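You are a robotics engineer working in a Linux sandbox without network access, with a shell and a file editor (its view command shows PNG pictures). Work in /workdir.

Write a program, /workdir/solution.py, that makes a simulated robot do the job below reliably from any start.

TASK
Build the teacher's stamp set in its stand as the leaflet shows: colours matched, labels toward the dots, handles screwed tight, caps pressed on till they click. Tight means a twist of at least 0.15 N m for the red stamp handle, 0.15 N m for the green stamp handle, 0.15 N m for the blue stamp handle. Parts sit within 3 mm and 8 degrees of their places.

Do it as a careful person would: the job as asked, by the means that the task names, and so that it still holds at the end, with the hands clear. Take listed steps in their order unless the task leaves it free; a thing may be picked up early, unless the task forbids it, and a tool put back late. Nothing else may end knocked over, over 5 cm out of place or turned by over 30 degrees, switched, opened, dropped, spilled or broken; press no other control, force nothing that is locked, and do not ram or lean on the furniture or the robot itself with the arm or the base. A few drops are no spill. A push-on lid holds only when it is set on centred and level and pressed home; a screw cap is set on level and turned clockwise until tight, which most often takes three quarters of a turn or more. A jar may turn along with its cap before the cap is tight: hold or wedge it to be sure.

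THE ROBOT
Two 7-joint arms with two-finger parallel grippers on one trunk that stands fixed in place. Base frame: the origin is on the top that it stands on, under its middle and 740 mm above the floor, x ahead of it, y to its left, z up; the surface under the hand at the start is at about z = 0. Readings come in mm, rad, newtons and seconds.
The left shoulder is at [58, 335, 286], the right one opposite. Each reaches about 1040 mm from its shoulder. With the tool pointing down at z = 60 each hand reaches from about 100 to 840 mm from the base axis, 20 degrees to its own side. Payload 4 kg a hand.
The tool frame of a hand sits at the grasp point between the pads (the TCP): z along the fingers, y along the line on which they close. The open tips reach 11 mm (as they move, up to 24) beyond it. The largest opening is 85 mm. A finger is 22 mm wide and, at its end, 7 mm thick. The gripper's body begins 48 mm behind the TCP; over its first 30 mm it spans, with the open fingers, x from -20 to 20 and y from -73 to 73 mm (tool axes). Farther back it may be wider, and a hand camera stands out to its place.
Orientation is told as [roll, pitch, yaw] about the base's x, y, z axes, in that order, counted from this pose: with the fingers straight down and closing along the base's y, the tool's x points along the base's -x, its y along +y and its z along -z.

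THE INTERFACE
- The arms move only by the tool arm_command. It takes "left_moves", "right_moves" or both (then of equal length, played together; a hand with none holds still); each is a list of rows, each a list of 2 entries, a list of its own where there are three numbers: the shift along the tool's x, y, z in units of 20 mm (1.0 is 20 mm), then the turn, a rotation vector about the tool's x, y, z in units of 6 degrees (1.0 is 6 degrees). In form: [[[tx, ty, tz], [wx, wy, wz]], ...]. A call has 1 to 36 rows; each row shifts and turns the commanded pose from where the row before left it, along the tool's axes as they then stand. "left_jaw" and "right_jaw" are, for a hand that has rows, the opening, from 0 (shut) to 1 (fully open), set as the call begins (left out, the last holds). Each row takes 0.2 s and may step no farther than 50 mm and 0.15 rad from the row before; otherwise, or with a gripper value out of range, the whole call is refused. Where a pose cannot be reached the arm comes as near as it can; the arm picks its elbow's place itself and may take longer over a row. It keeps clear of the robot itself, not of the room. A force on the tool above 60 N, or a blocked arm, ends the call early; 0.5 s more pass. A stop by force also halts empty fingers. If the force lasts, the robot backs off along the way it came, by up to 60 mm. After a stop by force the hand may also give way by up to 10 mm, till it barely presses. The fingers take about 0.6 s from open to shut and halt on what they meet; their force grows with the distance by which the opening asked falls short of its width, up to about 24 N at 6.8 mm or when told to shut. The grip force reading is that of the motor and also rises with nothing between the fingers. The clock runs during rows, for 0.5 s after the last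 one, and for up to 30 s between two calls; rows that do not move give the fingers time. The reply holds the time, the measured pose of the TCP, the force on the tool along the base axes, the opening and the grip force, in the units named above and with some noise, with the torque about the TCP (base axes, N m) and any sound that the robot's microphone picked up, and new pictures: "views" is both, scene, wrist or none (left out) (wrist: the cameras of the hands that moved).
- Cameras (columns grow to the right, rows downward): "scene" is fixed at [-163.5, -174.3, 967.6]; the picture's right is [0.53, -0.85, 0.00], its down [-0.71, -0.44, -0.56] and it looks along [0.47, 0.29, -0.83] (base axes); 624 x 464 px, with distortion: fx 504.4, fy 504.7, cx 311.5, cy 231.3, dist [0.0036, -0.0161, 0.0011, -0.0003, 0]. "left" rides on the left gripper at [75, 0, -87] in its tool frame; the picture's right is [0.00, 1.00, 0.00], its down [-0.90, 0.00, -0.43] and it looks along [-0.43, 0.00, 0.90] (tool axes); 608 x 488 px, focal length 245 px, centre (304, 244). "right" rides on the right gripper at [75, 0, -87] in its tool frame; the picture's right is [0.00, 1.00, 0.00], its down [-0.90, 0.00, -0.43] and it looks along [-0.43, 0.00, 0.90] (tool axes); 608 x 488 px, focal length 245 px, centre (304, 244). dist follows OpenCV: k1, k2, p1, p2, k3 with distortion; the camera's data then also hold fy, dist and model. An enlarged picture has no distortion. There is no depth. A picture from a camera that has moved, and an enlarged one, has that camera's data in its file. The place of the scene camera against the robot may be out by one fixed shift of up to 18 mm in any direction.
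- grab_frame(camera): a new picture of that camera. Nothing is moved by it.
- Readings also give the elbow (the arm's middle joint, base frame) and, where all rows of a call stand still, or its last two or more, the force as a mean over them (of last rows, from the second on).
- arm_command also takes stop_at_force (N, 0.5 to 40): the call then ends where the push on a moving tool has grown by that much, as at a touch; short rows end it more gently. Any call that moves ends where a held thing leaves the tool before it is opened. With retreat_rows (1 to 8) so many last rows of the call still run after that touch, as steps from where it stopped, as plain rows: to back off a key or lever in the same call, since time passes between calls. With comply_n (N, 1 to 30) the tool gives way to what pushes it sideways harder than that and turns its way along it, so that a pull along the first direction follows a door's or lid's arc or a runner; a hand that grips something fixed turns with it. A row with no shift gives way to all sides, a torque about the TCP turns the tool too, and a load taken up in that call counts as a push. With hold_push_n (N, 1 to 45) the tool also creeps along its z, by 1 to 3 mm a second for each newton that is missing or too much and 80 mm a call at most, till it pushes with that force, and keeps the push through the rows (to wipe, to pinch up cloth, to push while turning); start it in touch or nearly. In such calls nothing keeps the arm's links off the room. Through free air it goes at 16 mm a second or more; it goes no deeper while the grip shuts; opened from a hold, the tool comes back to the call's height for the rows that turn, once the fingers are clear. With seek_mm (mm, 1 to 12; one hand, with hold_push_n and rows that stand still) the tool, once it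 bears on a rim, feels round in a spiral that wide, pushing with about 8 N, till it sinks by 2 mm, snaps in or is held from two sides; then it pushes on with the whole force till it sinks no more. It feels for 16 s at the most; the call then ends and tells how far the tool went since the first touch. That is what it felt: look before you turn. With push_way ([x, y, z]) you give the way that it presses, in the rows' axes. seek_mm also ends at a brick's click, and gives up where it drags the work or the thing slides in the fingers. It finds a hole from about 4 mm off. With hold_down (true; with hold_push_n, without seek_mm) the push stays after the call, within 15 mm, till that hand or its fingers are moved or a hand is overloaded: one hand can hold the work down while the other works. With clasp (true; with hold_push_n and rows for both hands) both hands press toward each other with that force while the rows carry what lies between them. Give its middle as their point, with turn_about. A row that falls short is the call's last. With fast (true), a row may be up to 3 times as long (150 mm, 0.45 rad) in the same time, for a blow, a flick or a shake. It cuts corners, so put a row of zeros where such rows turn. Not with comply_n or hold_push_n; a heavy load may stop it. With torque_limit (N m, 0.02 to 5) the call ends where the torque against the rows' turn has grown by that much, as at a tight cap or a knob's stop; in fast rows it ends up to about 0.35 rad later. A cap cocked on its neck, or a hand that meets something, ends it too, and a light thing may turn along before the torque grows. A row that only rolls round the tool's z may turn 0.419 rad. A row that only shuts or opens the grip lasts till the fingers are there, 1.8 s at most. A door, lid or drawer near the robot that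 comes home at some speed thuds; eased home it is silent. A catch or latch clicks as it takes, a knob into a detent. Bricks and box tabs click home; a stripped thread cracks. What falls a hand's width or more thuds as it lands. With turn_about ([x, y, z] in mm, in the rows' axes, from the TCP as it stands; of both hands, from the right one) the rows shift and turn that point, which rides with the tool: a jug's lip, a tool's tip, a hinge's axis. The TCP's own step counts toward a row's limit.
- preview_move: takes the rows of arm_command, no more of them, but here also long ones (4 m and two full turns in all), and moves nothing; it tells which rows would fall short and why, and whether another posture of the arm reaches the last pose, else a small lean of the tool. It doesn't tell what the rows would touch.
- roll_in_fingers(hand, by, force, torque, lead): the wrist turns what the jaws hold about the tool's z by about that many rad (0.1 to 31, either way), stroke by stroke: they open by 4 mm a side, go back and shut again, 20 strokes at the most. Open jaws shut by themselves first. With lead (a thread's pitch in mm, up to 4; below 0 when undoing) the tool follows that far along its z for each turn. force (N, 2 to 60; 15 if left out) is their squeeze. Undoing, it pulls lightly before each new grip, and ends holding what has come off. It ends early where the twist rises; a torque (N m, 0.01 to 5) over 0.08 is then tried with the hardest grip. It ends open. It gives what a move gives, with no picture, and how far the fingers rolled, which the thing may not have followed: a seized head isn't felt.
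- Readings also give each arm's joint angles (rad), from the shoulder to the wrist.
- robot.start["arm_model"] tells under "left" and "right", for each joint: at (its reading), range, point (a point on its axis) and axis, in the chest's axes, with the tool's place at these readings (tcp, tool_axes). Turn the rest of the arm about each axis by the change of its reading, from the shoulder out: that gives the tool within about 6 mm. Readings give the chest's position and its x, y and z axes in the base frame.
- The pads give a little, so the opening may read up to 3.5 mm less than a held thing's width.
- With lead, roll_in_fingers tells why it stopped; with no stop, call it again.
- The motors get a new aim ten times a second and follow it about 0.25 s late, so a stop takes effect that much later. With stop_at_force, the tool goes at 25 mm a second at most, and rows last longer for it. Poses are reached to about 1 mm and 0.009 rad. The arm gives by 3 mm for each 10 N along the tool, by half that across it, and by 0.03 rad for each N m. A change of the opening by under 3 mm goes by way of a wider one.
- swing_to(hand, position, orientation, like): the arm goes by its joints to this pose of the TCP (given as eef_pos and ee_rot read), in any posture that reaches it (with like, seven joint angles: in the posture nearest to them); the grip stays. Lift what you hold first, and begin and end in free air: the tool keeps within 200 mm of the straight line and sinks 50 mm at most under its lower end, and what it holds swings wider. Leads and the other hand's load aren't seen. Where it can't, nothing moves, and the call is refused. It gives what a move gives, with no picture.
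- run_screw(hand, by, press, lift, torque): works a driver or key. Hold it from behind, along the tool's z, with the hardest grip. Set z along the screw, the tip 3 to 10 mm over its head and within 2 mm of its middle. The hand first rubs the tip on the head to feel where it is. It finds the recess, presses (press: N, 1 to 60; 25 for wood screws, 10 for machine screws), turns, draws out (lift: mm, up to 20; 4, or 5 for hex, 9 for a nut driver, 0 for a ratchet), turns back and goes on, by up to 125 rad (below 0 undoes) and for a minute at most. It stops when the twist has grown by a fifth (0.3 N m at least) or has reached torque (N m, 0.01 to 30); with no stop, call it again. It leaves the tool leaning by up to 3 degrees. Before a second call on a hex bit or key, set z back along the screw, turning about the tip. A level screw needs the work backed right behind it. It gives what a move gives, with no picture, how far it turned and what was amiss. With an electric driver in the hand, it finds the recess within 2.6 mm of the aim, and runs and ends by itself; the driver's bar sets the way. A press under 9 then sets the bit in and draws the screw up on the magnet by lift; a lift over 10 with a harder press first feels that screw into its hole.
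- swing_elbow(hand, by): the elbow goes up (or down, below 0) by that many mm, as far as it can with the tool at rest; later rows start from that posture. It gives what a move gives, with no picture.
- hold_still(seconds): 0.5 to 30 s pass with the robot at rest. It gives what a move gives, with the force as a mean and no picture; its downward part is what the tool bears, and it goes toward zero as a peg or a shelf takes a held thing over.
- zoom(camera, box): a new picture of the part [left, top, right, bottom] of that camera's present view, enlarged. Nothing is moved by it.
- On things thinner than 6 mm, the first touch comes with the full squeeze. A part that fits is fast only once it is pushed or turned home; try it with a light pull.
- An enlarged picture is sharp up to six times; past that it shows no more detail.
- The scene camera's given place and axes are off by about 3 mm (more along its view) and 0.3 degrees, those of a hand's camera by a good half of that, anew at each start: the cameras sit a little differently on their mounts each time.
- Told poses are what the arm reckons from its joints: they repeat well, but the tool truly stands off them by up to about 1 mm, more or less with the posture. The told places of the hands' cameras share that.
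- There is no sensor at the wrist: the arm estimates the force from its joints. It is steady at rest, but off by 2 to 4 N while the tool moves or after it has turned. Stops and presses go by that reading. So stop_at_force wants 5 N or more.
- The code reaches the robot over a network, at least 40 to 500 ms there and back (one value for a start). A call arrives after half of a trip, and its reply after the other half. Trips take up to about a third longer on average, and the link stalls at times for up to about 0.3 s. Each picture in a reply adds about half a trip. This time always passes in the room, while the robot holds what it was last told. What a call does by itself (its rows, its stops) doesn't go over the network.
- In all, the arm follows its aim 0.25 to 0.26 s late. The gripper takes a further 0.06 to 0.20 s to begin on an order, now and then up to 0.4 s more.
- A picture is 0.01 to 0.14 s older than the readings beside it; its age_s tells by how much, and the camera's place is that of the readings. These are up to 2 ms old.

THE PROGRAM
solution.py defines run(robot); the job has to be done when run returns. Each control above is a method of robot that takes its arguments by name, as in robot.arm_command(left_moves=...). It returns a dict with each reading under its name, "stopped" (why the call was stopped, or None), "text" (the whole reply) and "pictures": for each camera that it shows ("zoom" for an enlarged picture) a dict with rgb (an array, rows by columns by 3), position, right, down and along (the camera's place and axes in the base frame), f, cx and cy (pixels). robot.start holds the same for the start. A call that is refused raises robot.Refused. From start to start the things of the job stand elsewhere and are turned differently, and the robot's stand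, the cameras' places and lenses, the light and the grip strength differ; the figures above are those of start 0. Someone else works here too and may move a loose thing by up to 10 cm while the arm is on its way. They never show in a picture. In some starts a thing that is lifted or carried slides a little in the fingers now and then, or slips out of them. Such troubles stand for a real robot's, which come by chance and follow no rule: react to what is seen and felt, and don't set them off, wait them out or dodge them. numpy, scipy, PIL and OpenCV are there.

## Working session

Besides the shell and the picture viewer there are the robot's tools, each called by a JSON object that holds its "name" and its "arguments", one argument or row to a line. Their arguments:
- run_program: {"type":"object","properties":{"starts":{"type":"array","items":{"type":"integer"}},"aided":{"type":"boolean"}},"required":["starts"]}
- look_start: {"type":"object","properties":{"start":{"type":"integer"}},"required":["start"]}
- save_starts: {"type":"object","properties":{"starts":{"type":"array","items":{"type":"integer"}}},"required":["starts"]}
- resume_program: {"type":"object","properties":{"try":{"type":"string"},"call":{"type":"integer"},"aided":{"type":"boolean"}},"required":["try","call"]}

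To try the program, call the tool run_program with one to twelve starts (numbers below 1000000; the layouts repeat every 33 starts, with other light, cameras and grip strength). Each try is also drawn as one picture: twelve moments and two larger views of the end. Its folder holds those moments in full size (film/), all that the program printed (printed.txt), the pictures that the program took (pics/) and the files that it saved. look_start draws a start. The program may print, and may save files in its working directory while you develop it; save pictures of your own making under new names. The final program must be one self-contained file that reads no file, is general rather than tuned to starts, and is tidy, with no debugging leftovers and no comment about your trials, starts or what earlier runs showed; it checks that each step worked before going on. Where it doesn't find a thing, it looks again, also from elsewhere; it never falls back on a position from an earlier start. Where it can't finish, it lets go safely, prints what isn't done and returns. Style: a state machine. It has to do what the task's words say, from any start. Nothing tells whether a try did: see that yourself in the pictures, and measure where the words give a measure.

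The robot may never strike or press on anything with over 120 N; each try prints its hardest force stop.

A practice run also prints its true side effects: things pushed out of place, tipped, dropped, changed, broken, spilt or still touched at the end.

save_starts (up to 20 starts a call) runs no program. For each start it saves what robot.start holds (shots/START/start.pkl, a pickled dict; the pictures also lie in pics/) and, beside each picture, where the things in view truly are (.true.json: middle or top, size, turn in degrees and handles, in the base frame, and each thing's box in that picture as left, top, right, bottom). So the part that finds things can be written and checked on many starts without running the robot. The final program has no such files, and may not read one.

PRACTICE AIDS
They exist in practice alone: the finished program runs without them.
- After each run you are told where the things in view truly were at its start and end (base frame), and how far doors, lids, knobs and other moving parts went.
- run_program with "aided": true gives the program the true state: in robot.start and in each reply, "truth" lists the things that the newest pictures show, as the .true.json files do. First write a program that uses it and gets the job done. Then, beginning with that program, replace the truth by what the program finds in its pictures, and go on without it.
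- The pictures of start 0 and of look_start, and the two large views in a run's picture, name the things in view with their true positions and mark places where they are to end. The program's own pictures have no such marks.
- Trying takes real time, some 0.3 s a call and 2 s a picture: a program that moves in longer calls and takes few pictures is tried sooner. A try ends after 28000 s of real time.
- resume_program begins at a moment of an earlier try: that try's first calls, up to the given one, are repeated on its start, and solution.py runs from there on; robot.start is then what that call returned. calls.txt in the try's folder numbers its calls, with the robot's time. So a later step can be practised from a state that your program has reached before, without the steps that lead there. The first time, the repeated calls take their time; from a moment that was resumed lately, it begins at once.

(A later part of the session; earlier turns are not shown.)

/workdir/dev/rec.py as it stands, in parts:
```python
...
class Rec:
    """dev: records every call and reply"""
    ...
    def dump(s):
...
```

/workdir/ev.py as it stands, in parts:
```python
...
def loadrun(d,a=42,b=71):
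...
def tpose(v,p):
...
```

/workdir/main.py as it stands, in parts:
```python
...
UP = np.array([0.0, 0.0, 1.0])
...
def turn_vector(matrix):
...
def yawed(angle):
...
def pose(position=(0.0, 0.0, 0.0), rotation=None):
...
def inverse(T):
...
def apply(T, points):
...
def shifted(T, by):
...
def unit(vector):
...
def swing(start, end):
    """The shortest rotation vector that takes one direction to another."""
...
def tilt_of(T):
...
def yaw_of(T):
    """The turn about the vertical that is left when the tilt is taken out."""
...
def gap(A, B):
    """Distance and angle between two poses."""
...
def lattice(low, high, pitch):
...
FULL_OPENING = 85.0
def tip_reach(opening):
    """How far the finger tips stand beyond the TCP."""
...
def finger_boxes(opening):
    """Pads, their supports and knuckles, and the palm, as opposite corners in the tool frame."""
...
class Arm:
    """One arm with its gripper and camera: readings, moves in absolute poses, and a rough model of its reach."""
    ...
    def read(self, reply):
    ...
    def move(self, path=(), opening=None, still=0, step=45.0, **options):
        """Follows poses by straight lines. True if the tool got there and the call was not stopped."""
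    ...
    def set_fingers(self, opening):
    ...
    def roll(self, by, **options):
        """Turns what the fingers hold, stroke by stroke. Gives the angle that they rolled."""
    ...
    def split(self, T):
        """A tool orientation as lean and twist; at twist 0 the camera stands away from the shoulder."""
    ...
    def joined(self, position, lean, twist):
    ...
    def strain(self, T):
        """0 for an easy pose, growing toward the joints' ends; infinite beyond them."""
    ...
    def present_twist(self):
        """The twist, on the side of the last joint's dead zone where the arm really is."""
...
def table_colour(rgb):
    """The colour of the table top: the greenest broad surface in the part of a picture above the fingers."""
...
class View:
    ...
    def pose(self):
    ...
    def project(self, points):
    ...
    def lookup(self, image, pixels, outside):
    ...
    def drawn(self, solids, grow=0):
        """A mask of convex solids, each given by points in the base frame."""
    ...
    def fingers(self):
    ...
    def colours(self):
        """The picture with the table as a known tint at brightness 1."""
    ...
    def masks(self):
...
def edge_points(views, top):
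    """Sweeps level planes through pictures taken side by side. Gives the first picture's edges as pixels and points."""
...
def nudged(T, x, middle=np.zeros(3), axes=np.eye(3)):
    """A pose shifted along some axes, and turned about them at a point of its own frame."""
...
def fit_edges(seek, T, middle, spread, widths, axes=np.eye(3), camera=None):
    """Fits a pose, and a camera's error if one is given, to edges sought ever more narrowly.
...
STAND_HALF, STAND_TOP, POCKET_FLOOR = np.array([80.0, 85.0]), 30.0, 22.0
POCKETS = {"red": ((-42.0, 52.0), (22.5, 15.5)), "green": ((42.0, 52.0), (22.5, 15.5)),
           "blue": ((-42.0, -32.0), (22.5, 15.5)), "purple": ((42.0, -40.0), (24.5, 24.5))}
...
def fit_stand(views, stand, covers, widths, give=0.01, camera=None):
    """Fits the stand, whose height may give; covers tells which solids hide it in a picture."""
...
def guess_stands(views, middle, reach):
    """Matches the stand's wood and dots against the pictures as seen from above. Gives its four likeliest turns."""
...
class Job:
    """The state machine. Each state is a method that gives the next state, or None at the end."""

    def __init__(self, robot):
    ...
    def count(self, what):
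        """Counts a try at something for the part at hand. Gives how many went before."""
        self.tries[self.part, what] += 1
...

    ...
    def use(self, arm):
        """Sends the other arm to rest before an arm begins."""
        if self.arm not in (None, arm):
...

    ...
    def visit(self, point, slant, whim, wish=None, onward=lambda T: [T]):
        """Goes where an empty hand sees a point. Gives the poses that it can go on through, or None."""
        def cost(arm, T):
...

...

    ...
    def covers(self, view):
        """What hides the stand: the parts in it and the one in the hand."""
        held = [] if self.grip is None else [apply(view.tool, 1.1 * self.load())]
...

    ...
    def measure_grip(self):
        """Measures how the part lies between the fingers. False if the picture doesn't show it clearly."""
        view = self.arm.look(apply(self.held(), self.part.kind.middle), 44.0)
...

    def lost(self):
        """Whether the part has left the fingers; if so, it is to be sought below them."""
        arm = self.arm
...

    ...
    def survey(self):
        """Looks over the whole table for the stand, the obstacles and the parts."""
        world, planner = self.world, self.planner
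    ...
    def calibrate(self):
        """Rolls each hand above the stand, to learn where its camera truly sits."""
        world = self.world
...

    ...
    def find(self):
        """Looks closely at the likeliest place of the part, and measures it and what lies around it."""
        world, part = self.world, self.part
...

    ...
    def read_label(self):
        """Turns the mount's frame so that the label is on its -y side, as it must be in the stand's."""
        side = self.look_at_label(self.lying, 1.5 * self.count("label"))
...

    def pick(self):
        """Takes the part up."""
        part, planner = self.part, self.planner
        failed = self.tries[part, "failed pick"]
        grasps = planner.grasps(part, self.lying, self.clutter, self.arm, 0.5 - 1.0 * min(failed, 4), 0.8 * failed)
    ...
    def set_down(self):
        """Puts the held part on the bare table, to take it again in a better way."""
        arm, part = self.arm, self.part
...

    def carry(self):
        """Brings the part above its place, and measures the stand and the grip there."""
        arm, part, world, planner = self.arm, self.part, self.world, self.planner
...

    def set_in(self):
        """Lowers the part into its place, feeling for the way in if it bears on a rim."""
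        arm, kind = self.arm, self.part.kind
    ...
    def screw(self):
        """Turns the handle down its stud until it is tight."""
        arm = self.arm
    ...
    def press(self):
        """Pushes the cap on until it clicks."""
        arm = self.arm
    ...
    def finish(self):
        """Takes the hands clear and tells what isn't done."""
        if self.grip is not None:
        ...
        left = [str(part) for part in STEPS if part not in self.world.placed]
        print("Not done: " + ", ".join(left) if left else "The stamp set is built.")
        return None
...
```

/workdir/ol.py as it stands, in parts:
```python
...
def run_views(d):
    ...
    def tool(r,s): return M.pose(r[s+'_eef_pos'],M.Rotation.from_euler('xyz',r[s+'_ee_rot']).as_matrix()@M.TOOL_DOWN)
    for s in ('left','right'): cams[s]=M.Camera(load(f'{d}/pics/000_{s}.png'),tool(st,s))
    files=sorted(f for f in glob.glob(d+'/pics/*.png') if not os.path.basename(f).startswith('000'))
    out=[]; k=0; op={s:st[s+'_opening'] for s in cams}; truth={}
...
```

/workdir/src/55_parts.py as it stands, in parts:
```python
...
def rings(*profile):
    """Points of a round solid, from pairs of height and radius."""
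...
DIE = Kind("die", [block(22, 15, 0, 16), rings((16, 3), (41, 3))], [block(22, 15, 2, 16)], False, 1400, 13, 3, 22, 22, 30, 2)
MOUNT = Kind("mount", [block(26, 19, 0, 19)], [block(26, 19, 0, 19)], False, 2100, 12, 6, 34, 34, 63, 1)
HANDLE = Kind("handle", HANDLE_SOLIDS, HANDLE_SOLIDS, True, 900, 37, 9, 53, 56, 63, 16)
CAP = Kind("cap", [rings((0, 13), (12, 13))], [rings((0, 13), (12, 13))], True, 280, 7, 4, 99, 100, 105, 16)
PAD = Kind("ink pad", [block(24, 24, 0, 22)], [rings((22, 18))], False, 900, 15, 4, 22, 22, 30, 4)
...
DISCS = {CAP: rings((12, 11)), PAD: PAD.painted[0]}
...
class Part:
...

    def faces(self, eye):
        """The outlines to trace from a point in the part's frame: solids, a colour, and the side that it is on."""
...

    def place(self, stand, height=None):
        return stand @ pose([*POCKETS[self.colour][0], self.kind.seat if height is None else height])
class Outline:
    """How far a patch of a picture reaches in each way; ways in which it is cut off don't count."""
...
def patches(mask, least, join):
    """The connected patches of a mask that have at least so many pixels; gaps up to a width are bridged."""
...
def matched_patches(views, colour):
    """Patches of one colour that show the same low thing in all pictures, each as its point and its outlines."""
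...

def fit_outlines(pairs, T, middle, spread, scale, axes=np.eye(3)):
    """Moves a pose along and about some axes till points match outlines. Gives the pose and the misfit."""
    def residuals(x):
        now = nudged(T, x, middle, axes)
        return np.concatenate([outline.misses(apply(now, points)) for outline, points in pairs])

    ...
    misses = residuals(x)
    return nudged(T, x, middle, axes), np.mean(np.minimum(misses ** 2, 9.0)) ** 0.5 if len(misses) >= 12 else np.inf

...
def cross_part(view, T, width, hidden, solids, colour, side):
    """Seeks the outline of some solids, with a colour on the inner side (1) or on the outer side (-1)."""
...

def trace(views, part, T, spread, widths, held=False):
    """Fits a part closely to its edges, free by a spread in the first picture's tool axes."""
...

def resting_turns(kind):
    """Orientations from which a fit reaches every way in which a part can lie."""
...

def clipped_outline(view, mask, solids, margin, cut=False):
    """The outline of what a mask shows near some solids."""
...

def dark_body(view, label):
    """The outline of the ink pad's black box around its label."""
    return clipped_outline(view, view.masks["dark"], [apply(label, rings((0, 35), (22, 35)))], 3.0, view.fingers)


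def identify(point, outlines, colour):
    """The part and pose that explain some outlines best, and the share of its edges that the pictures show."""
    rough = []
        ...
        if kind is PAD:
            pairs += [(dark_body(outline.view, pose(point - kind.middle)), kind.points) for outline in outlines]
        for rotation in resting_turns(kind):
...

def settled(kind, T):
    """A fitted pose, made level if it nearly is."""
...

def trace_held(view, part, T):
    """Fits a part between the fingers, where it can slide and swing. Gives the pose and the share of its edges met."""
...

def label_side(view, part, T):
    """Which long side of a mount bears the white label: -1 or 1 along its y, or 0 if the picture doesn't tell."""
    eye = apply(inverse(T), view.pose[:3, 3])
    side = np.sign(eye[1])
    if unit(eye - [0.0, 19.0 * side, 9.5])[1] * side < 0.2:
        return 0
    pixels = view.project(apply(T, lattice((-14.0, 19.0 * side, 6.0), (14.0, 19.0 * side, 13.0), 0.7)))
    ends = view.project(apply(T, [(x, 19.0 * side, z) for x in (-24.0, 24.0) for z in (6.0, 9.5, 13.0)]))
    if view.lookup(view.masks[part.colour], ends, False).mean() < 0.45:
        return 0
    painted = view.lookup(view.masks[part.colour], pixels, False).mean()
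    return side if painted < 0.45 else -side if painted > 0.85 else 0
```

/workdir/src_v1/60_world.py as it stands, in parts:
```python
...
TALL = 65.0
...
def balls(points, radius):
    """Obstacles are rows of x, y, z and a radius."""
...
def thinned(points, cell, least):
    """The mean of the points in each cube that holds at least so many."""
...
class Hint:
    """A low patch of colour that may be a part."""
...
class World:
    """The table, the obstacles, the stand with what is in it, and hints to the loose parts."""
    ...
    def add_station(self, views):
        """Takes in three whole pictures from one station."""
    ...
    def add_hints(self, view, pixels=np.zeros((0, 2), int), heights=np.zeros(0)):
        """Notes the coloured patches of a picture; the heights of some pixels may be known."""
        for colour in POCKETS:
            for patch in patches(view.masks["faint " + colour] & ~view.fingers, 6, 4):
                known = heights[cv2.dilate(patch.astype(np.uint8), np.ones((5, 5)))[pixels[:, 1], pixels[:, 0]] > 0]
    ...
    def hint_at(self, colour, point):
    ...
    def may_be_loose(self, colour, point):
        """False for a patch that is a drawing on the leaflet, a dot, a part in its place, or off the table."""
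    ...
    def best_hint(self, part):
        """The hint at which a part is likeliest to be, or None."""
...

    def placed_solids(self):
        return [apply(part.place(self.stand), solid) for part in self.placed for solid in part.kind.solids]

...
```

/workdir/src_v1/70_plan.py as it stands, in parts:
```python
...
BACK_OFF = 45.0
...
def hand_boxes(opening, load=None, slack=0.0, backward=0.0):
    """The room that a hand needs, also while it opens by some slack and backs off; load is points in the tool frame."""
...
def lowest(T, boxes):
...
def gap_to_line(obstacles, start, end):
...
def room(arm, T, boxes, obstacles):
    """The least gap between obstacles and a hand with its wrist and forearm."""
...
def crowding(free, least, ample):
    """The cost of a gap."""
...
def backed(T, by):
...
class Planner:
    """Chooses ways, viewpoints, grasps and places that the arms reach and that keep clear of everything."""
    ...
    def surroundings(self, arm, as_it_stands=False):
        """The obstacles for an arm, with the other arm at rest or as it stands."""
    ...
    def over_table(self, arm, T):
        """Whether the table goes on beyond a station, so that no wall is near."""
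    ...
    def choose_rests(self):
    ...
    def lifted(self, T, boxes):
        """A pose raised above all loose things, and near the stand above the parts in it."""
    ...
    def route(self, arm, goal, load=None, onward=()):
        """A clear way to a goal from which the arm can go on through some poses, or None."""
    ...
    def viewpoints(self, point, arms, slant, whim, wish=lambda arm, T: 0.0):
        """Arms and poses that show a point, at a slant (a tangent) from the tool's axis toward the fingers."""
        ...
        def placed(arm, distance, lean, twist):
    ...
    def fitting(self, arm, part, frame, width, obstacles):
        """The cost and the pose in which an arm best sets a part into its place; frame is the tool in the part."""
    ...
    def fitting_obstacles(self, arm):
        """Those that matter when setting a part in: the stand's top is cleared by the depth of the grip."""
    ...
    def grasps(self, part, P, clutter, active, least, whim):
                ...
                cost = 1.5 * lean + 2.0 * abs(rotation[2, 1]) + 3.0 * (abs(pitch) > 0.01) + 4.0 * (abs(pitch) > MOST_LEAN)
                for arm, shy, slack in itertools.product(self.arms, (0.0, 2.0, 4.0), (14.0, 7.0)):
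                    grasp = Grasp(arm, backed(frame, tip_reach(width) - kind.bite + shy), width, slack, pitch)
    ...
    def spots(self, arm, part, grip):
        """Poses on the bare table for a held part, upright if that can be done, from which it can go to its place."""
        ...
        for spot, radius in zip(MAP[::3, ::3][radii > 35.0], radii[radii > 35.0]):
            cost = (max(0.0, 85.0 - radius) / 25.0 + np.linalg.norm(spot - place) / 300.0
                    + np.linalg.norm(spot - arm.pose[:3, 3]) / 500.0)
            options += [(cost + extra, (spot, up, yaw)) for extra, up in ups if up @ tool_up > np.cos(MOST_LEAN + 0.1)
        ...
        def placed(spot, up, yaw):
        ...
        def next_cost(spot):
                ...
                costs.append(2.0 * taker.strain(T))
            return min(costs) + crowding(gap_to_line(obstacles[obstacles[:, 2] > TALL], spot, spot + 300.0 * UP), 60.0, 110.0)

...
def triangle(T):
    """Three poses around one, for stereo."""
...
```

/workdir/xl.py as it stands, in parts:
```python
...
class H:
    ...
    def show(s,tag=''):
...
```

```bash
cd /workdir && python3 - <<'E'
s=open('ol.py').read()
s=s.replace("files=sorted(f for f in glob.glob(d+'/pics/*.png') if not os.path.basename(f).startswith('000'))","files=sorted((f for f in glob.glob(d+'/pics/*.png') if not os.path.basename(f).startswith('000')),key=lambda f:int(os.path.basename(f).split('_')[0]))")
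open('ol.py','w').write(s)

s=open('src/55_parts.py').read()
a=s.index('    def faces('); b=s.index('    def place(')
s=s[:a]+'''    def faces(self, eye, sunk):
        """The outlines to trace from a point in the part's frame: solids, a colour, and the side that it is on."""
        solids, colour = (PAD.solids, "dark") if self.kind is PAD else (self.painted, self.colour)
        faces = [([np.maximum(solid, [-np.inf, -np.inf, sunk]) for solid in solids if solid[:, 2].max() > sunk], colour, 1)]
        if self.kind in DISCS and unit(eye - DISCS[self.kind].mean(axis=0))[2] > 0.3:
            faces.append(([DISCS[self.kind]], self.colour, 1 if self.kind is PAD else -1))
        return faces

'''+s[b:]
a=s.index('def trace('); b=s.index('def resting_turns')
s=s[:a]+'''def trace(views, part, T, spread, widths, held=False, sunk=0.0):
    """Fits a part closely to its edges, free by a spread in the base's axes or, if it is held, in the tool's."""
    def seek(now, width):
        return [cross_part(view, now, width, view.fingers & (not held), *face) for view in views
                for face in part.faces(apply(inverse(now), view.pose[:3, 3]), sunk)]

    return fit_edges(seek, T, part.kind.middle, spread, widths, views[0].tool[:3, :3] if held else np.eye(3))


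'''+s[b:]
a=s.index('def settled('); b=s.index('def trace_held')
s=s[:a]+'''def settled(views, part, T, share):
    """A fitted pose, made level if the pictures bear that out."""
    if tilt_of(T) > 0.2:
        return T
    level = nudged(T, np.append(np.zeros(3), swing(T[:3, 2], UP)), part.kind.middle)
    level, level_share = trace(views, part, level, [3.0, 3.0, 3.0, 1e-5, 1e-5, 0.1], (2.5, 1.5, 1.0))
    return level if level_share > share - 0.08 else T


def retrace(view, part, T):
    """Fits a part again where it was seen to lie."""
    rock = 0.05 if tilt_of(T) > 0.01 else 1e-5
    return trace([view], part, T, [3.0, 3.0, 1.0, rock, rock, 0.05], (6.0, 3.0, 1.5, 0.8))


'''+s[b:]
a=s.index('def label_side')
s=s[:a]+'''def label_side(view, part, T):
    """Which long side of a mount bears the printed label: -1 or 1 along its y, or 0 if the picture doesn't tell."""
    eye = apply(inverse(T), view.pose[:3, 3])
    side = np.sign(eye[1])
    pixels = view.project(apply(T, lattice((-18.0, 19.0 * side, 5.5), (18.0, 19.0 * side, 13.5), 0.5)))
    if unit(eye - [0.0, 19.0 * side, 9.5])[1] * side < 0.2 or view.lookup(view.fingers, pixels, True).any():
        return 0
    painted = view.lookup(view.masks["faint " + part.colour], pixels, False).mean()
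    dark, light = np.percentile(view.lookup(view.colours.mean(axis=2), pixels, 0.0), [4, 80])
    if painted < 0.5 and dark < 0.7 * light:
        return side
    return -side if painted > 0.85 and dark > 0.7 * light else 0
'''
s=s.replace("def fit_outlines(pairs, T, middle, spread, scale, axes=np.eye(3)):","def fit_outlines(pairs, T, middle, spread, scale):").replace("Moves a pose along and about some axes till","Moves a pose till").replace("now = nudged(T, x, middle, axes)\n        return np.concatenate([outline","now = nudged(T, x, middle)\n        return np.concatenate([outline").replace("return nudged(T, x, middle, axes), np.mean","return nudged(T, x, middle), np.mean")
a=s.index('def clipped_outline'); b=s.index('def identify')
s=s[:a]+'''def dark_body(view, label):
    """The outline of the ink pad's black box around the middle of its label."""
    near = view.drawn([label + rings((-22, 38), (0, 38))])
    return Outline(view, view.masks["dark"] & near, ~near | view.fingers)


'''+s[b:]
s=s.replace("dark_body(outline.view, pose(point - kind.middle))","dark_body(outline.view, point)")
open('src/55_parts.py','w').write(s)

s=open('src/60_world.py').read()
s=s.replace('''        for colour in POCKETS:
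            for patch in patches(view.masks["faint " + colour] & ~view.fingers, 6, 4):''','''        hidden = view.fingers | view.drawn(self.placed_solids(self.stand), 3)
        if not len(heights) and self.leaflet.frame is not None:
            hidden |= view.drawn([self.leaflet.balls[:, :3]])
        for colour in POCKETS:
            for patch in patches(view.masks["faint " + colour] & ~hidden, 6, 4):''')
s=s.replace('''    def placed_solids(self):
        return [apply(part.place(self.stand), solid)''','''    def placed_solids(self, stand):
        return [apply(part.place(stand), solid)''')
open('src/60_world.py','w').write(s)

s=open('src/70_plan.py').read()
s=s.replace('''                for arm, shy, slack in itertools.product(self.arms, (0.0, 2.0, 4.0), (14.0, 7.0)):''','''                for arm, shy, slack in itertools.product(self.arms, (0.0, 2.0, 4.0)[:2 if kind is DIE else 3], (14.0, 7.0)):''')
s=s.replace('''            cost = (max(0.0, 85.0 - radius) / 25.0 + np.linalg.norm(spot - place) / 300.0
                    + np.linalg.norm(spot - arm.pose[:3, 3]) / 500.0)''','''            cost = max(0.0, 70.0 - radius) / 20.0 + np.linalg.norm(spot - place) / 250.0 + max(0.0, 150.0 - spot[0]) / 60.0''')
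s=s.replace("crowding(gap_to_line(obstacles[obstacles[:, 2] > TALL], spot, spot + 300.0 * UP), 60.0, 110.0)","2.0 * crowding(gap_to_line(obstacles[obstacles[:, 2] > TALL], spot, spot + 300.0 * UP), 60.0, 130.0)")
open('src/70_plan.py','w').write(s)
E
cat > src/80_job.py <<'E'


# ----------------------------------------------------------------------------------------------------- the job

STEPS = [Part(colour, kind) for kind in (DIE, MOUNT, HANDLE, CAP) for colour in ("blue", "green", "red")]
STEPS.append(Part("purple", PAD))
STATIONS = [(10, 380.0, 1), (55, 380.0, -1)]  # bearing in degrees, radius, and looking outward (1) or inward (-1)
FAR_STATIONS = [(10, 590.0, -1), (-35, 380.0, -1)]
SURVEY_HEIGHT = 345.0
TOUCH = 7.0
TIGHT = 0.3
MOST_SURVEYS = 4
MOST_ATTEMPTS = 14


class Job:
    """The state machine. Each state is a method that gives the next state, or None at the end."""

    def __init__(self, robot):
        self.arms = [Arm(robot, "right"), Arm(robot, "left")]
        self.world = World()
        self.planner = Planner(self.world, self.arms)
        self.arm = None      # the arm at work
        self.part = None     # the part at hand
        self.lying = None    # its pose where it was found
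        self.clutter = None  # points of the things around it
        self.grip = None     # its pose in the tool frame while it is held
        self.goal = None     # the pose that it is to take in the stand
        self.tries = Counter()

    def run(self):
        state = self.survey
        while state:
            state = state()

    # Moves and looks that the states share

    def count(self, what):
        """Counts a try at something for the part at hand. Gives how many went before."""
        self.tries[self.part, what] += 1
        return self.tries[self.part, what] - 1

    def load(self):
        return None if self.grip is None else apply(self.grip, self.part.kind.points)

    def held(self):
        return self.arm.pose @ self.grip

    def travel(self, goal, onward=()):
        path = self.planner.route(self.arm, goal, self.load(), onward)
        return path is not None and self.arm.move(path, opening=FULL_OPENING if self.grip is None else None, still=1)

    def use(self, arm):
        """Sends the other arm to rest before an arm begins."""
        if self.arm not in (None, arm):
            self.travel(self.planner.rests[self.arm])
        self.arm = arm

    def withdraw(self, rise=0.0):
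        """Up by some mm, back along the fingers, and up out of everything."""
        arm = self.arm
        clear = shifted(arm.aim, rise * UP)
        low = backed(clear, BACK_OFF)
        return arm.move([clear, low, self.planner.lifted(low, hand_boxes(arm.opening, self.load()))], still=1)

    def let_go(self):
        self.arm.set_fingers(min(self.arm.opening + 10.0, FULL_OPENING))
        self.grip = None
        self.withdraw()

    def visit(self, point, slant, whim, wish=lambda arm, T: 0.0, onward=lambda T: [T]):
        """Goes where an empty hand sees a point. Gives the poses that it can go on through, or None."""
        def cost(arm, T):
            return 0.6 * (arm is not self.arm) + wish(arm, T)

        for arm, T in itertools.islice(self.planner.viewpoints(point, self.arms, slant, whim, cost), 8):
            self.use(arm)
            if self.travel(onward(T)[0], onward(T)[1:]):
                return onward(T)
        return None

    def stereo(self, poses, at=None, reach=0.0):
        views = [self.arm.look(at, reach)]
        for T in poses[1:]:
            self.arm.move([T], still=1)
            views.append(self.arm.look(at, reach))
        return views

    def covers(self, view, stand):
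        """What hides the stand: the parts in it and the one in the hand."""
        held = [] if self.grip is None else [apply(view.tool, 1.1 * self.load())]
        return self.world.placed_solids(stand) + held

    def seek_stand(self, views, middle, reach):
        """Seeks the stand within a reach of a point. False if no turn of it fits clearly best."""
        results = [fit_stand(views, guess, self.covers, (9.0, 6.0, 4.0)) for guess in guess_stands(views, middle, reach)]
        (stand, best), (_, second) = sorted(results, key=lambda result: -result[1])[:2]
        if best > max(0.5, second + 0.08):
            self.world.stand = stand
        return best > max(0.5, second + 0.08)

    def track_stand(self, view):
        """Measures the stand closely, and seeks it nearby if it was moved. False if it isn't found."""
        world = self.world
        for _ in range(2):
            stand, share = fit_stand([view], world.stand, self.covers, (7.0, 4.0, 2.0, 1.2), give=1.5)
            if share > 0.6:
                world.stand = stand
                return True
            if not self.seek_stand([view], world.stand[:2, 3], 170.0):
                break
        return False

    def measure_grip(self):
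        """Measures how the part lies between the fingers. False if the picture doesn't show it clearly."""
        view = self.arm.look(apply(self.held(), self.part.kind.middle), 44.0)
        T, share = trace_held(view, self.part, view.tool @ self.grip)
        if share > 0.55:
            self.grip = inverse(view.tool) @ T
        return share > 0.55

    def sits_straight(self):
        """Whether the part is so held that nearly upright fingers can set it in."""
        kind = self.part.kind
        tips = lowest(inverse(self.grip), np.array(finger_boxes(self.arm.opening))) - (kind.waist - kind.bite)
        return self.grip[2, 2] < -np.cos(0.14) and abs(apply(self.grip, kind.waist * UP)[0]) < 9.0 and tips > -1.8

    def lost(self):
        """Whether the part has left the fingers; if so, it is to be sought below them."""
        arm = self.arm
        if arm.opening > np.ptp(self.load()[:, 1]) - 7.0:
            return False
        self.world.hints.append(Hint(self.part.colour, arm.pose[:3, 3] * [1, 1, 0] + 12.0 * UP, kind=self.part.kind))
        self.grip = None
        self.withdraw()
        return True

    def lower(self, T, depth):
        """Lowers the held part to just above a pose of the tool, then feels on down by some mm at most."""
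        arm = self.arm
        if arm.move([T], stop_at_force=TOUCH):
            aside = (T[:3, 3] - arm.pose[:3, 3]) * [1, 1, 0]
            arm.move([shifted(arm.aim, aside - 2.0 * UP), shifted(arm.aim, aside - depth * UP)], step=3.0, stop_at_force=TOUCH)

    def look_at_label(self, part, T, whim):
        """Looks at a long side of a mount at a pose. Gives the side of its label, or 0."""
        middle = apply(T, MOUNT.middle)

        def frontal(arm, tool):
            return 12.0 * max(0.0, 0.4 - abs(unit(apply(tool, arm.camera.mount[:3, 3]) - middle) @ T[:3, 1]))

        if not self.visit(middle, 0.5, whim, frontal):
            return 0
        view = self.arm.look(middle, 45.0)
        T, share = retrace(view, part, T)
        return label_side(view, part, T) if share > 0.5 else 0

    def seen_in_place(self, part):
        """Whether pictures from where the hand is, or from elsewhere, show a part in its place."""
        world, kind = self.world, part.kind
        for look in range(4):
            middle = apply(part.place(world.stand), kind.middle)
            near = np.linalg.norm((self.arm.pose[:3, 3] - middle)[:2]) < 40.0 and not look
            if near or self.visit(middle, 0.3, 1.5 * look):
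                self.arm.set_fingers(FULL_OPENING)
                if self.track_stand(self.arm.look()):
                    place = part.place(world.stand)
                    view = self.arm.look(apply(place, kind.middle), 48.0)
                    T, share = trace([view], part, place, [1.5, 1.5, 1.0, 0.03, 0.03, 0.05], (3.0, 1.5, 1.0),
                                     sunk=max(0.0, STAND_TOP - kind.seat))
                    distance, angle = gap(T, place)
                    if share > 0.5 and distance < 3.0 and (tilt_of(T) if kind.round else angle) < 0.12:
                        return True
        return False

    # States

    def survey(self):
        """Looks over the whole table for the stand, the obstacles and the parts."""
        world, planner = self.world, self.planner
        before = self.tries["survey"]
        self.tries["survey"] += 1
        if before == MOST_SURVEYS:
            return self.finish
        world.hints = []
        if not before:
            for arm in self.arms:
                arm.move([shifted(arm.aim, UP * max(0.0, SURVEY_HEIGHT - arm.aim[2, 3]))])
                planner.rests[arm] = arm.station(np.radians(10), 380.0, SURVEY_HEIGHT, 0.0)
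            for self.arm in self.arms:
                self.travel(planner.rests[self.arm])
        views, twist = [], (np.pi / 2, -np.pi / 2, 0.0, 0.8)[before]
        for arm in self.arms[::-1]:
            for bearing, radius, way in STATIONS + FAR_STATIONS:
                T = arm.station(np.radians(bearing), radius, SURVEY_HEIGHT, way * twist)
                if (bearing, radius, way) in STATIONS or planner.over_table(arm, T):
                    self.use(arm)
                    if self.travel(triangle(T)[0], triangle(T)[1:]):
                        station = self.stereo(triangle(T))
                        arm.camera.tables += [table_colour(view.rgb) for view in station]
                        world.add_station(station)
                        views.append(station[0])
        planner.choose_rests()
        for self.arm in self.arms:
            self.travel(planner.rests[self.arm])
        if not views or not self.seek_stand(views, (400.0, 0.0), 560.0):
            return self.survey
        return self.find if self.part else self.calibrate

    def calibrate(self):
        """Rolls each hand above the stand, to learn where its camera truly sits."""
        world = self.world
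        for arm in self.arms[::-1]:
            self.use(arm)
            views, obstacles = [], self.planner.surroundings(arm)
            for twist, height in ((-2.0, 230.0), (-0.7, 170.0), (0.7, 230.0), (2.0, 170.0)):
                poses = [arm.joined(world.stand[:3, 3] + (height + more) * UP, np.zeros(3), arm.inward * twist)
                         for more in (0, 60, 120)]
                clear = [T for T in poses
                         if np.isfinite(arm.strain(T)) and room(arm, T, hand_boxes(FULL_OPENING), obstacles) > 15.0]
                if clear and self.travel(clear[0]):
                    views.append(arm.look())
            if len(views) >= 3:
                stand, share = fit_stand(views, world.stand, self.covers, (9.0, 6.0, 4.0, 3.0, 2.0, 1.5), camera=arm.camera)
                if share > 0.65:
                    world.stand = stand
                else:
                    arm.camera.fix = np.eye(4)
        return self.next_part

    def next_part(self):
        left = [part for part in STEPS if part not in self.world.placed]
        self.part = left[0] if left else None
        return self.find if left else self.inspect

    def find(self):
        """Looks closely at the likeliest place of the part, and measures it and what lies around it."""
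        world, part = self.world, self.part
        hint = world.best_hint(part)
        if hint is None:
            return self.survey
        hint.visits += 1
        place = part.place(world.stand)[:3, 3]

        def handiness(arm, _):
            strains = [arm.strain(arm.joined(point + 30.0 * UP, np.zeros(3), 0.0)) for point in (hint.point, place)]
            return min(strains[0], 2.0) + 0.5 * min(strains[1], 2.0) + np.linalg.norm(hint.point - arm.shoulder) / 400.0

        poses = self.visit(hint.point, 0.1, 1.5 * (hint.visits - 1), handiness, triangle)
        if poses is None:
            return self.find
        views = self.stereo(poses, hint.point, 100.0)
        sightings = []
        for point, outlines in matched_patches(views, part.colour):
            if world.may_be_loose(part.colour, point):
                seen = world.hint_at(part.colour, point)
                if np.mean([outline.free for outline in outlines]) > 0.7:
                    found, T, share = identify(point, outlines, part.colour)
                    if share > 0.58:
                        seen.kind, seen.point = found.kind, apply(T, found.kind.middle)
                        sightings += [(share, T, seen)] if found == part else []
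        if not sightings:
            hint.kind = None if hint.kind is part.kind else hint.kind
            world.add_hints(self.arm.look())
            return self.find
        share, T, seen = max(sightings, key=lambda sighting: sighting[0])
        seen.visits = 0
        self.lying = settled(views, part, T, share)
        pixels, points = edge_points(views, 135.0)
        own = views[0].drawn([apply(self.lying, solid) for solid in part.kind.solids], 7)
        self.clutter = thinned(points[~own[pixels[:, 1], pixels[:, 0]] & (points[:, 2] > 2.5)], 3.0, 6)
        if self.count("pick") == MOST_ATTEMPTS:
            return self.finish
        return self.read_label if part.kind is MOUNT and tilt_of(self.lying) < 0.8 else self.pick

    def read_label(self):
        """Turns the mount's frame so that the label is on its -y side, as it must be in the stand's."""
        side = self.look_at_label(self.part, self.lying, 1.5 * self.tries[self.part, "unread label"])
        if not side:
            self.count("unread label")
            return self.find
        if side > 0:
            self.lying = self.lying @ pose(rotation=yawed(np.pi))
        return self.pick

    def pick(self):
        """Takes the part up."""
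        part, planner = self.part, self.planner
        failed = self.tries[part, "failed pick"]
        grasps = planner.grasps(part, self.lying, self.clutter, self.arm, 0.5 - 1.0 * min(failed, 4), 0.8 * failed)
        for grasp in itertools.islice(grasps, 16):
            self.use(grasp.arm)
            T = self.lying @ grasp.frame
            high = planner.lifted(backed(T, BACK_OFF), hand_boxes(grasp.width))
            if self.travel(high, [backed(T, BACK_OFF), T]):
                break
        else:
            self.count("failed pick")
            return self.find
        arm, middle = self.arm, apply(self.lying, part.kind.middle)
        now, share = retrace(arm.look(middle, 50.0), part, self.lying)
        if share < 0.5:
            self.count("failed pick")
            return self.find
        T = shifted(T, (apply(now, part.kind.middle) - middle) * [1, 1, 0.5])
        arm.move([backed(T, BACK_OFF)], opening=grasp.width + grasp.slack, still=2)
        arm.move([T], stop_at_force=TOUCH)
        if gap(arm.pose, T)[0] < 3.5:
            arm.set_fingers(0.0)
            if -4.5 < arm.opening - grasp.width < 2.5:
                self.world.hints.remove(self.world.hint_at(part.colour, middle))
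                self.grip = inverse(grasp.frame)
                self.withdraw(14.0)
                return self.check_grip
            arm.set_fingers(grasp.width + grasp.slack)
        self.withdraw()
        self.count("failed pick")
        return self.find

    def check_grip(self):
        if self.lost():
            return self.find
        self.measure_grip()
        return self.carry if self.sits_straight() else self.set_down

    def set_down(self):
        """Puts the held part on the bare table, to take it again in a better way."""
        arm, part = self.arm, self.part
        for spot in itertools.chain(itertools.islice(self.planner.spots(arm, part, self.grip), 0, 120, 5), [self.lying]):
            T = spot @ inverse(self.grip)
            high = self.planner.lifted(T, hand_boxes(arm.opening, self.load()))
            arrived = self.travel(high, [T, backed(T, BACK_OFF)])
            if self.lost():
                return self.find
            if arrived:
                break
        else:
            return self.finish
        self.measure_grip()
        T = spot @ inverse(self.grip)
        arm.move([shifted(T, 30.0 * UP)])
        self.lower(shifted(T, 6.0 * UP), 16.0)
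        self.world.hints.append(Hint(part.colour, apply(self.held(), part.kind.middle), kind=part.kind))
        self.let_go()
        return self.find

    def carry(self):
        """Brings the part above its place, and measures the stand and the grip there."""
        arm, part, world, planner = self.arm, self.part, self.world, self.planner
        before = self.count("carry") % 5
        _, goal = planner.fitting(arm, part, inverse(self.grip), arm.opening, planner.fitting_obstacles(arm))
        if goal is None or before == 4:
            return self.set_down
        T, local, stand = goal @ inverse(self.grip), inverse(world.stand) @ goal, world.stand
        boxes, hovers = hand_boxes(arm.opening, self.load()), [(-35.0, 75.0), (-50.0, 110.0), (0.0, 95.0), (25.0, 150.0)]
        for aside, rise in hovers[before:] + hovers[:before]:
            hover = planner.lifted(shifted(T @ pose([aside, 0.0, 0.0]), rise * UP), boxes)
            clear = room(arm, hover, boxes, planner.surroundings(arm)) > 10.0
            arrived = clear and self.travel(hover, [shifted(T, rise * UP), T])
            if self.lost():
                return self.find
            if arrived:
                break
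        else:
            return self.set_down
        if not self.track_stand(arm.look()) or gap(stand, world.stand)[0] > 10.0 or not self.measure_grip():
            return self.carry
        self.goal = world.stand @ local
        return self.set_in if self.sits_straight() else self.set_down

    def set_in(self):
        """Lowers the part into its place, feeling for the way in if it bears on a rim."""
        arm, kind = self.arm, self.part.kind
        T = shifted(self.goal @ inverse(self.grip), UP * (kind.entry + 6.0 - kind.seat))
        arm.heard = []
        arm.move([pose([*T[:2, 3], arm.aim[2, 3]], T[:3, :3]), shifted(T, 15.0 * UP)])
        if self.lost():
            return self.find

        def height():
            return self.held()[2, 3] - self.world.stand[2, 3]

        self.lower(T, kind.entry + 12.0 - kind.rest)
        if kind.rest - 3.0 < height() < kind.entry + 3.0:
            arm.move(still=5, hold_push_n=6.0)
        for _ in range(2):
            if kind.rest + 2.5 < height() < kind.entry + 3.0:
                arm.move(still=5, hold_push_n=9.0, seek_mm=3.0)
        if self.lost():
            return self.find
        if abs(height() - kind.rest) > 2.5 + kind.rest - kind.seat or height() > kind.rest + 2.5:
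            self.withdraw(14.0)
            return self.carry
        return self.screw if kind is HANDLE else self.press if kind is CAP else self.release

    def screw(self):
        """Turns the handle down its stud until it is tight."""
        arm = self.arm
        foot = apply(arm.pose, self.grip[:3, 3] * [1, 0, 1])
        arm.set_fingers(arm.opening + 10.0)
        self.grip = None
        height = self.world.stand[2, 3] + HANDLE.rest + HANDLE.waist - HANDLE.bite + tip_reach(29.0)
        arm.move([arm.joined([*foot[:2], height], np.zeros(3), arm.present_twist())], still=1)
        rolled = 0.0
        while rolled < 40.0:
            rolled += arm.roll(24.0, force=20.0, torque=TIGHT, lead=1.0)
            if arm.stopped:
                break
        self.withdraw()
        return self.verify

    def press(self):
        """Pushes the cap on until it clicks."""
        arm = self.arm
        for push in (16.0, 24.0, 32.0):
            if not arm.heard:
                arm.move(still=6, hold_push_n=push)
        return self.release

    def release(self):
        self.let_go()
        return self.verify

    def verify(self):
        """Checks in pictures that the part is in its place, and a mount's label toward its dot."""
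        world, part = self.world, self.part
        world.placed.append(part)
        good = self.seen_in_place(part)
        if good and part.kind is MOUNT:
            sides = (self.look_at_label(part, part.place(world.stand), 1.5 * look) for look in range(3))
            good = next((side for side in sides if side), -1) < 0
        if not good:
            world.placed.remove(part)
            world.hints.append(Hint(part.colour, apply(part.place(world.stand), part.kind.middle), kind=part.kind))
        return self.next_part

    def inspect(self):
        return self.finish

    def finish(self):
        """Takes the hands clear and tells what isn't done."""
        if self.grip is not None:
            self.lower(self.arm.aim, 250.0)
            self.let_go()
        self.travel(self.planner.rests[self.arm])
        left = [str(part) for part in STEPS if part not in self.world.placed]
        print("Not done: " + ", ".join(left) if left else "The stamp set is built.")
        return None


def run(robot):
    Job(robot).run()
E
cat > dev/log.py <<'E'


import traceback
TIME_CAP = 1500


def _f(T):
    return f"({T[0,3]:.1f},{T[1,3]:.1f},{T[2,3]:.1f} y{np.degrees(yaw_of(T)):.1f} t{np.degrees(tilt_of(T)):.1f})"


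def _instrument(job, rec):
    g = globals(); out = open('log.txt', 'w', buffering=1); depth = [0]
    def now():
        for n, kw, r in rec.calls[::-1]:
            if 'clock' in r: return r['clock']
    job._now = now
    def L(*a): print(f"[{len(rec.calls)-1} {now():.0f}s]", *a, file=out)
    def true(part):
        name = 'stamp stand' if part is None else 'small ink pad' if part.kind is PAD else f"{part.colour} picture cap" if part.kind is CAP else f"{part.colour} stamp {part.kind.name}"
        for n, kw, r in rec.calls[::-1][:3]:
            for t in r.get('truth') or []:
                if t['name'] == name: return t
    def mid(part, T): return apply(T, [0, 0, 15 if part is None else part.kind.points[:, 2].max() / 2])
    def tr(part, T):
        t = true(part)
        return '' if t is None else f"ERR {np.round(mid(part, T) - t['centre'], 1)} true y{t.get('yaw')} t{t.get('tilt')}"
    def wrap(owner, name, show, quiet=False):
        f = owner[name] if isinstance(owner, dict) else getattr(owner, name)
        def w(*a, **k):
            depth[0] += quiet
            try: r = f(*a, **k)
            finally: depth[0] -= quiet
            s = None if depth[0] else show(r, *a, **k)
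            if s: L('  ', name, s)
            return r
        owner.__setitem__(name, w) if isinstance(owner, dict) else setattr(owner, name, w)
    def moved(v, part, A, B): return f"moved {np.round(v.tool[:3,:3].T @ (mid(part, B) - mid(part, A)), 1)} {np.degrees(gap(A, B)[1]):.1f}d"
    wrap(g, 'identify', lambda r, *a, **k: f"{r[0]} {_f(r[1])} q {r[2]:.2f} {tr(r[0], r[1])}", True)
    wrap(g, 'settled', lambda r, v, part, *a: f"{_f(r)} {tr(part, r)}", True)
    wrap(g, 'retrace', lambda r, v, part, T: f"{_f(r[0])} {moved(v, part, T, r[0])} q {r[1]:.2f} {tr(part, r[0])}", True)
    wrap(g, 'trace_held', lambda r, v, part, T: f"{_f(r[0])} {moved(v, part, T, r[0])} q {r[1]:.2f} {tr(part, r[0])}", True)
    wrap(g, 'trace', lambda r, v, part, T, *a, **k: f"{part} {_f(r[0])} {moved(v[0], part, T, r[0])} q {r[1]:.2f} {tr(part, r[0])}")
    wrap(g, 'fit_stand', lambda r, *a, **k: f"{_f(r[0])} q {r[1]:.2f} {tr(None, r[0])}" + (f" n {len(a[0])} fix {np.round(k['camera'].fix[:3,3],2)} {np.round(np.degrees(turn_vector(k['camera'].fix[:3,:3])),2)}" if k.get('camera') else ''))
    wrap(g, 'label_side', lambda r, *a: f"{r}")
    wrap(World, 'add_station', lambda r, w, views: f"at {np.round(views[0].pose[:3,3])}")
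    wrap(World, 'best_hint', lambda r, w, part: r and f"{np.round(r.point)} {np.round(r.areas)} {r.kind and r.kind.name} v{r.visits}")
    wrap(Arm, 'in_reach', lambda r, arm, path: '' if r else f"{arm.side} NO goal {np.round(path[-1][:3,3])} {rec.calls[-1][2]['text'][:260] if rec.calls[-1][0]=='preview_move' else 'refused'}")
    wrap(Planner, 'route', lambda r, p, arm, goal, *a: '' if r else f"{arm.side} NONE to {np.round(goal[:3,3])} lean {np.round(arm.split(goal)[0],2)} twist {arm.split(goal)[1]:.2f}")
    def mv(r, arm, path=(), **k):
        rep = rec.calls[-1][2]
        if r and not any(x in k for x in ('stop_at_force', 'hold_push_n')) and k.get('opening') != 0.0 and 'heard' not in rep['text']: return ''
        foot = ''
        if job.grip is not None:
            foot = f"foot {np.round(job.held()[:3,3],1)} "
            if job.goal is not None and np.linalg.norm((job.held() - job.goal)[:2, 3]) < 20:
                d = job.held()[:3, 3] - job.goal[:3, 3]; foot = f"togoal {np.round(arm.pose[:3,:3].T @ (d * [1,1,0]), 1)[:2]} h {job.held()[2,3] - job.world.stand[2,3]:.1f} "
        tag = ' '.join(f"{a[:4]}={b}" for a, b in k.items() if a not in ('step', 'still') and b is not None)
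        return (f"{arm.side[0]} {'' if r else 'X '}{tag} at {np.round(arm.pose[:3,3],1)} " + (f"off {np.round(arm.pose[:3,3]-path[-1][:3,3],1)} " if len(path) else '') +
                f"w {arm.opening} F {rep[arm.side+'_contact_force']} " + foot + f"{(arm.stopped or '').split('hand): ')[-1][:50]} {[l for l in rep['text'].splitlines() if 'heard' in l] or ''}")
    wrap(Arm, 'move', mv)
    wrap(Arm, 'roll', lambda r, arm, *a, **k: f"{r} {arm.stopped} strokes {rec.calls[-1][2].get('strokes')} at {np.round(arm.pose[:3,3],1)}")
    return L


def run(robot):
    rec = Rec(robot); job = Job(rec); L = _instrument(job, rec)
    state = job.survey
    try:
        while state:
            L(state.__name__.upper(), job.part or '', job.arm.side if job.arm else '', f"cpu {time.process_time():.0f} real {time.time()-rec.t0:.0f}")
            state = HOOK(job, state) or state
            state = state()
            if job._now() > TIME_CAP and state and job.grip is None: state = job.finish; globals()['TIME_CAP'] = 1e9
        L('END', f"real {time.time()-rec.t0:.0f}")
    except Exception:
        L(traceback.format_exc()); print('CRASH', traceback.format_exc()[-300:])
    rec.dump()


def HOOK(job, state):
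    return None
E
./build.sh dev log && python3 - <<'E'
from ev import *
V,cams,truth,calls=loadrun('runs/010_start0'); byc={v.call:v for v in V}
for c,col in ((284,'blue'),(322,'green'),(353,'red'),(384,'red'),(415,'red')):
    p=Part(col,MOUNT); T,t=tpose(byc[c],p); P,q=retrace(byc[c],p,T); print(c,q,label_side(byc[c],p,P))
vs=[byc[c] for c in (346,348,350)]
for pt,o in matched_patches(vs,'red'):
    p,T,q=identify(pt,o,'red'); print(p,q,tilt_of(T),tilt_of(settled(vs,p,T,q)))
vs=[byc[c] for c in (450,452,454)]
for col in ('blue','purple','green'):
  for pt,o in matched_patches(vs,col):
    p,T,q=identify(pt,o,col); print(p,np.round(mid(p,T),1),q,tilt_of(T),tilt_of(settled(vs,p,T,q)))
E
```

```text
left 4 [310.4 146.3] -110.0 [311.0, 146.0, 15.0] 0.92 [-0.65  0.69 -1.96] [0.05 0.23 0.18]
right 4 [310.2 146.8] -109.7 [311.0, 146.0, 15.0] 0.91 [-0.64  0.11 -0.12] [ 0.32  0.09 -0.02]
284 0.9835164835164835 -1.0
322 1.0 -1.0
353 1.0 -1.0
384 1.0 -1.0
415 0.978021978021978 -1.0
red mount 0.7527472527472527 0.11797176836977231 9.064022496787044e-08
blue cap [204.9 336.4   6.2] 0.9337899543378996 0.040796695581133684 1.1050996910178164e-07
blue cap [204.3 336.7   4.9] 0.3560606060606061 1.2693368256437878 1.2693368256437878
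green handle [271.2 306.4  27. ] 0.8701298701298701 0.014394196867279815 1.4214801809444226e-07
```

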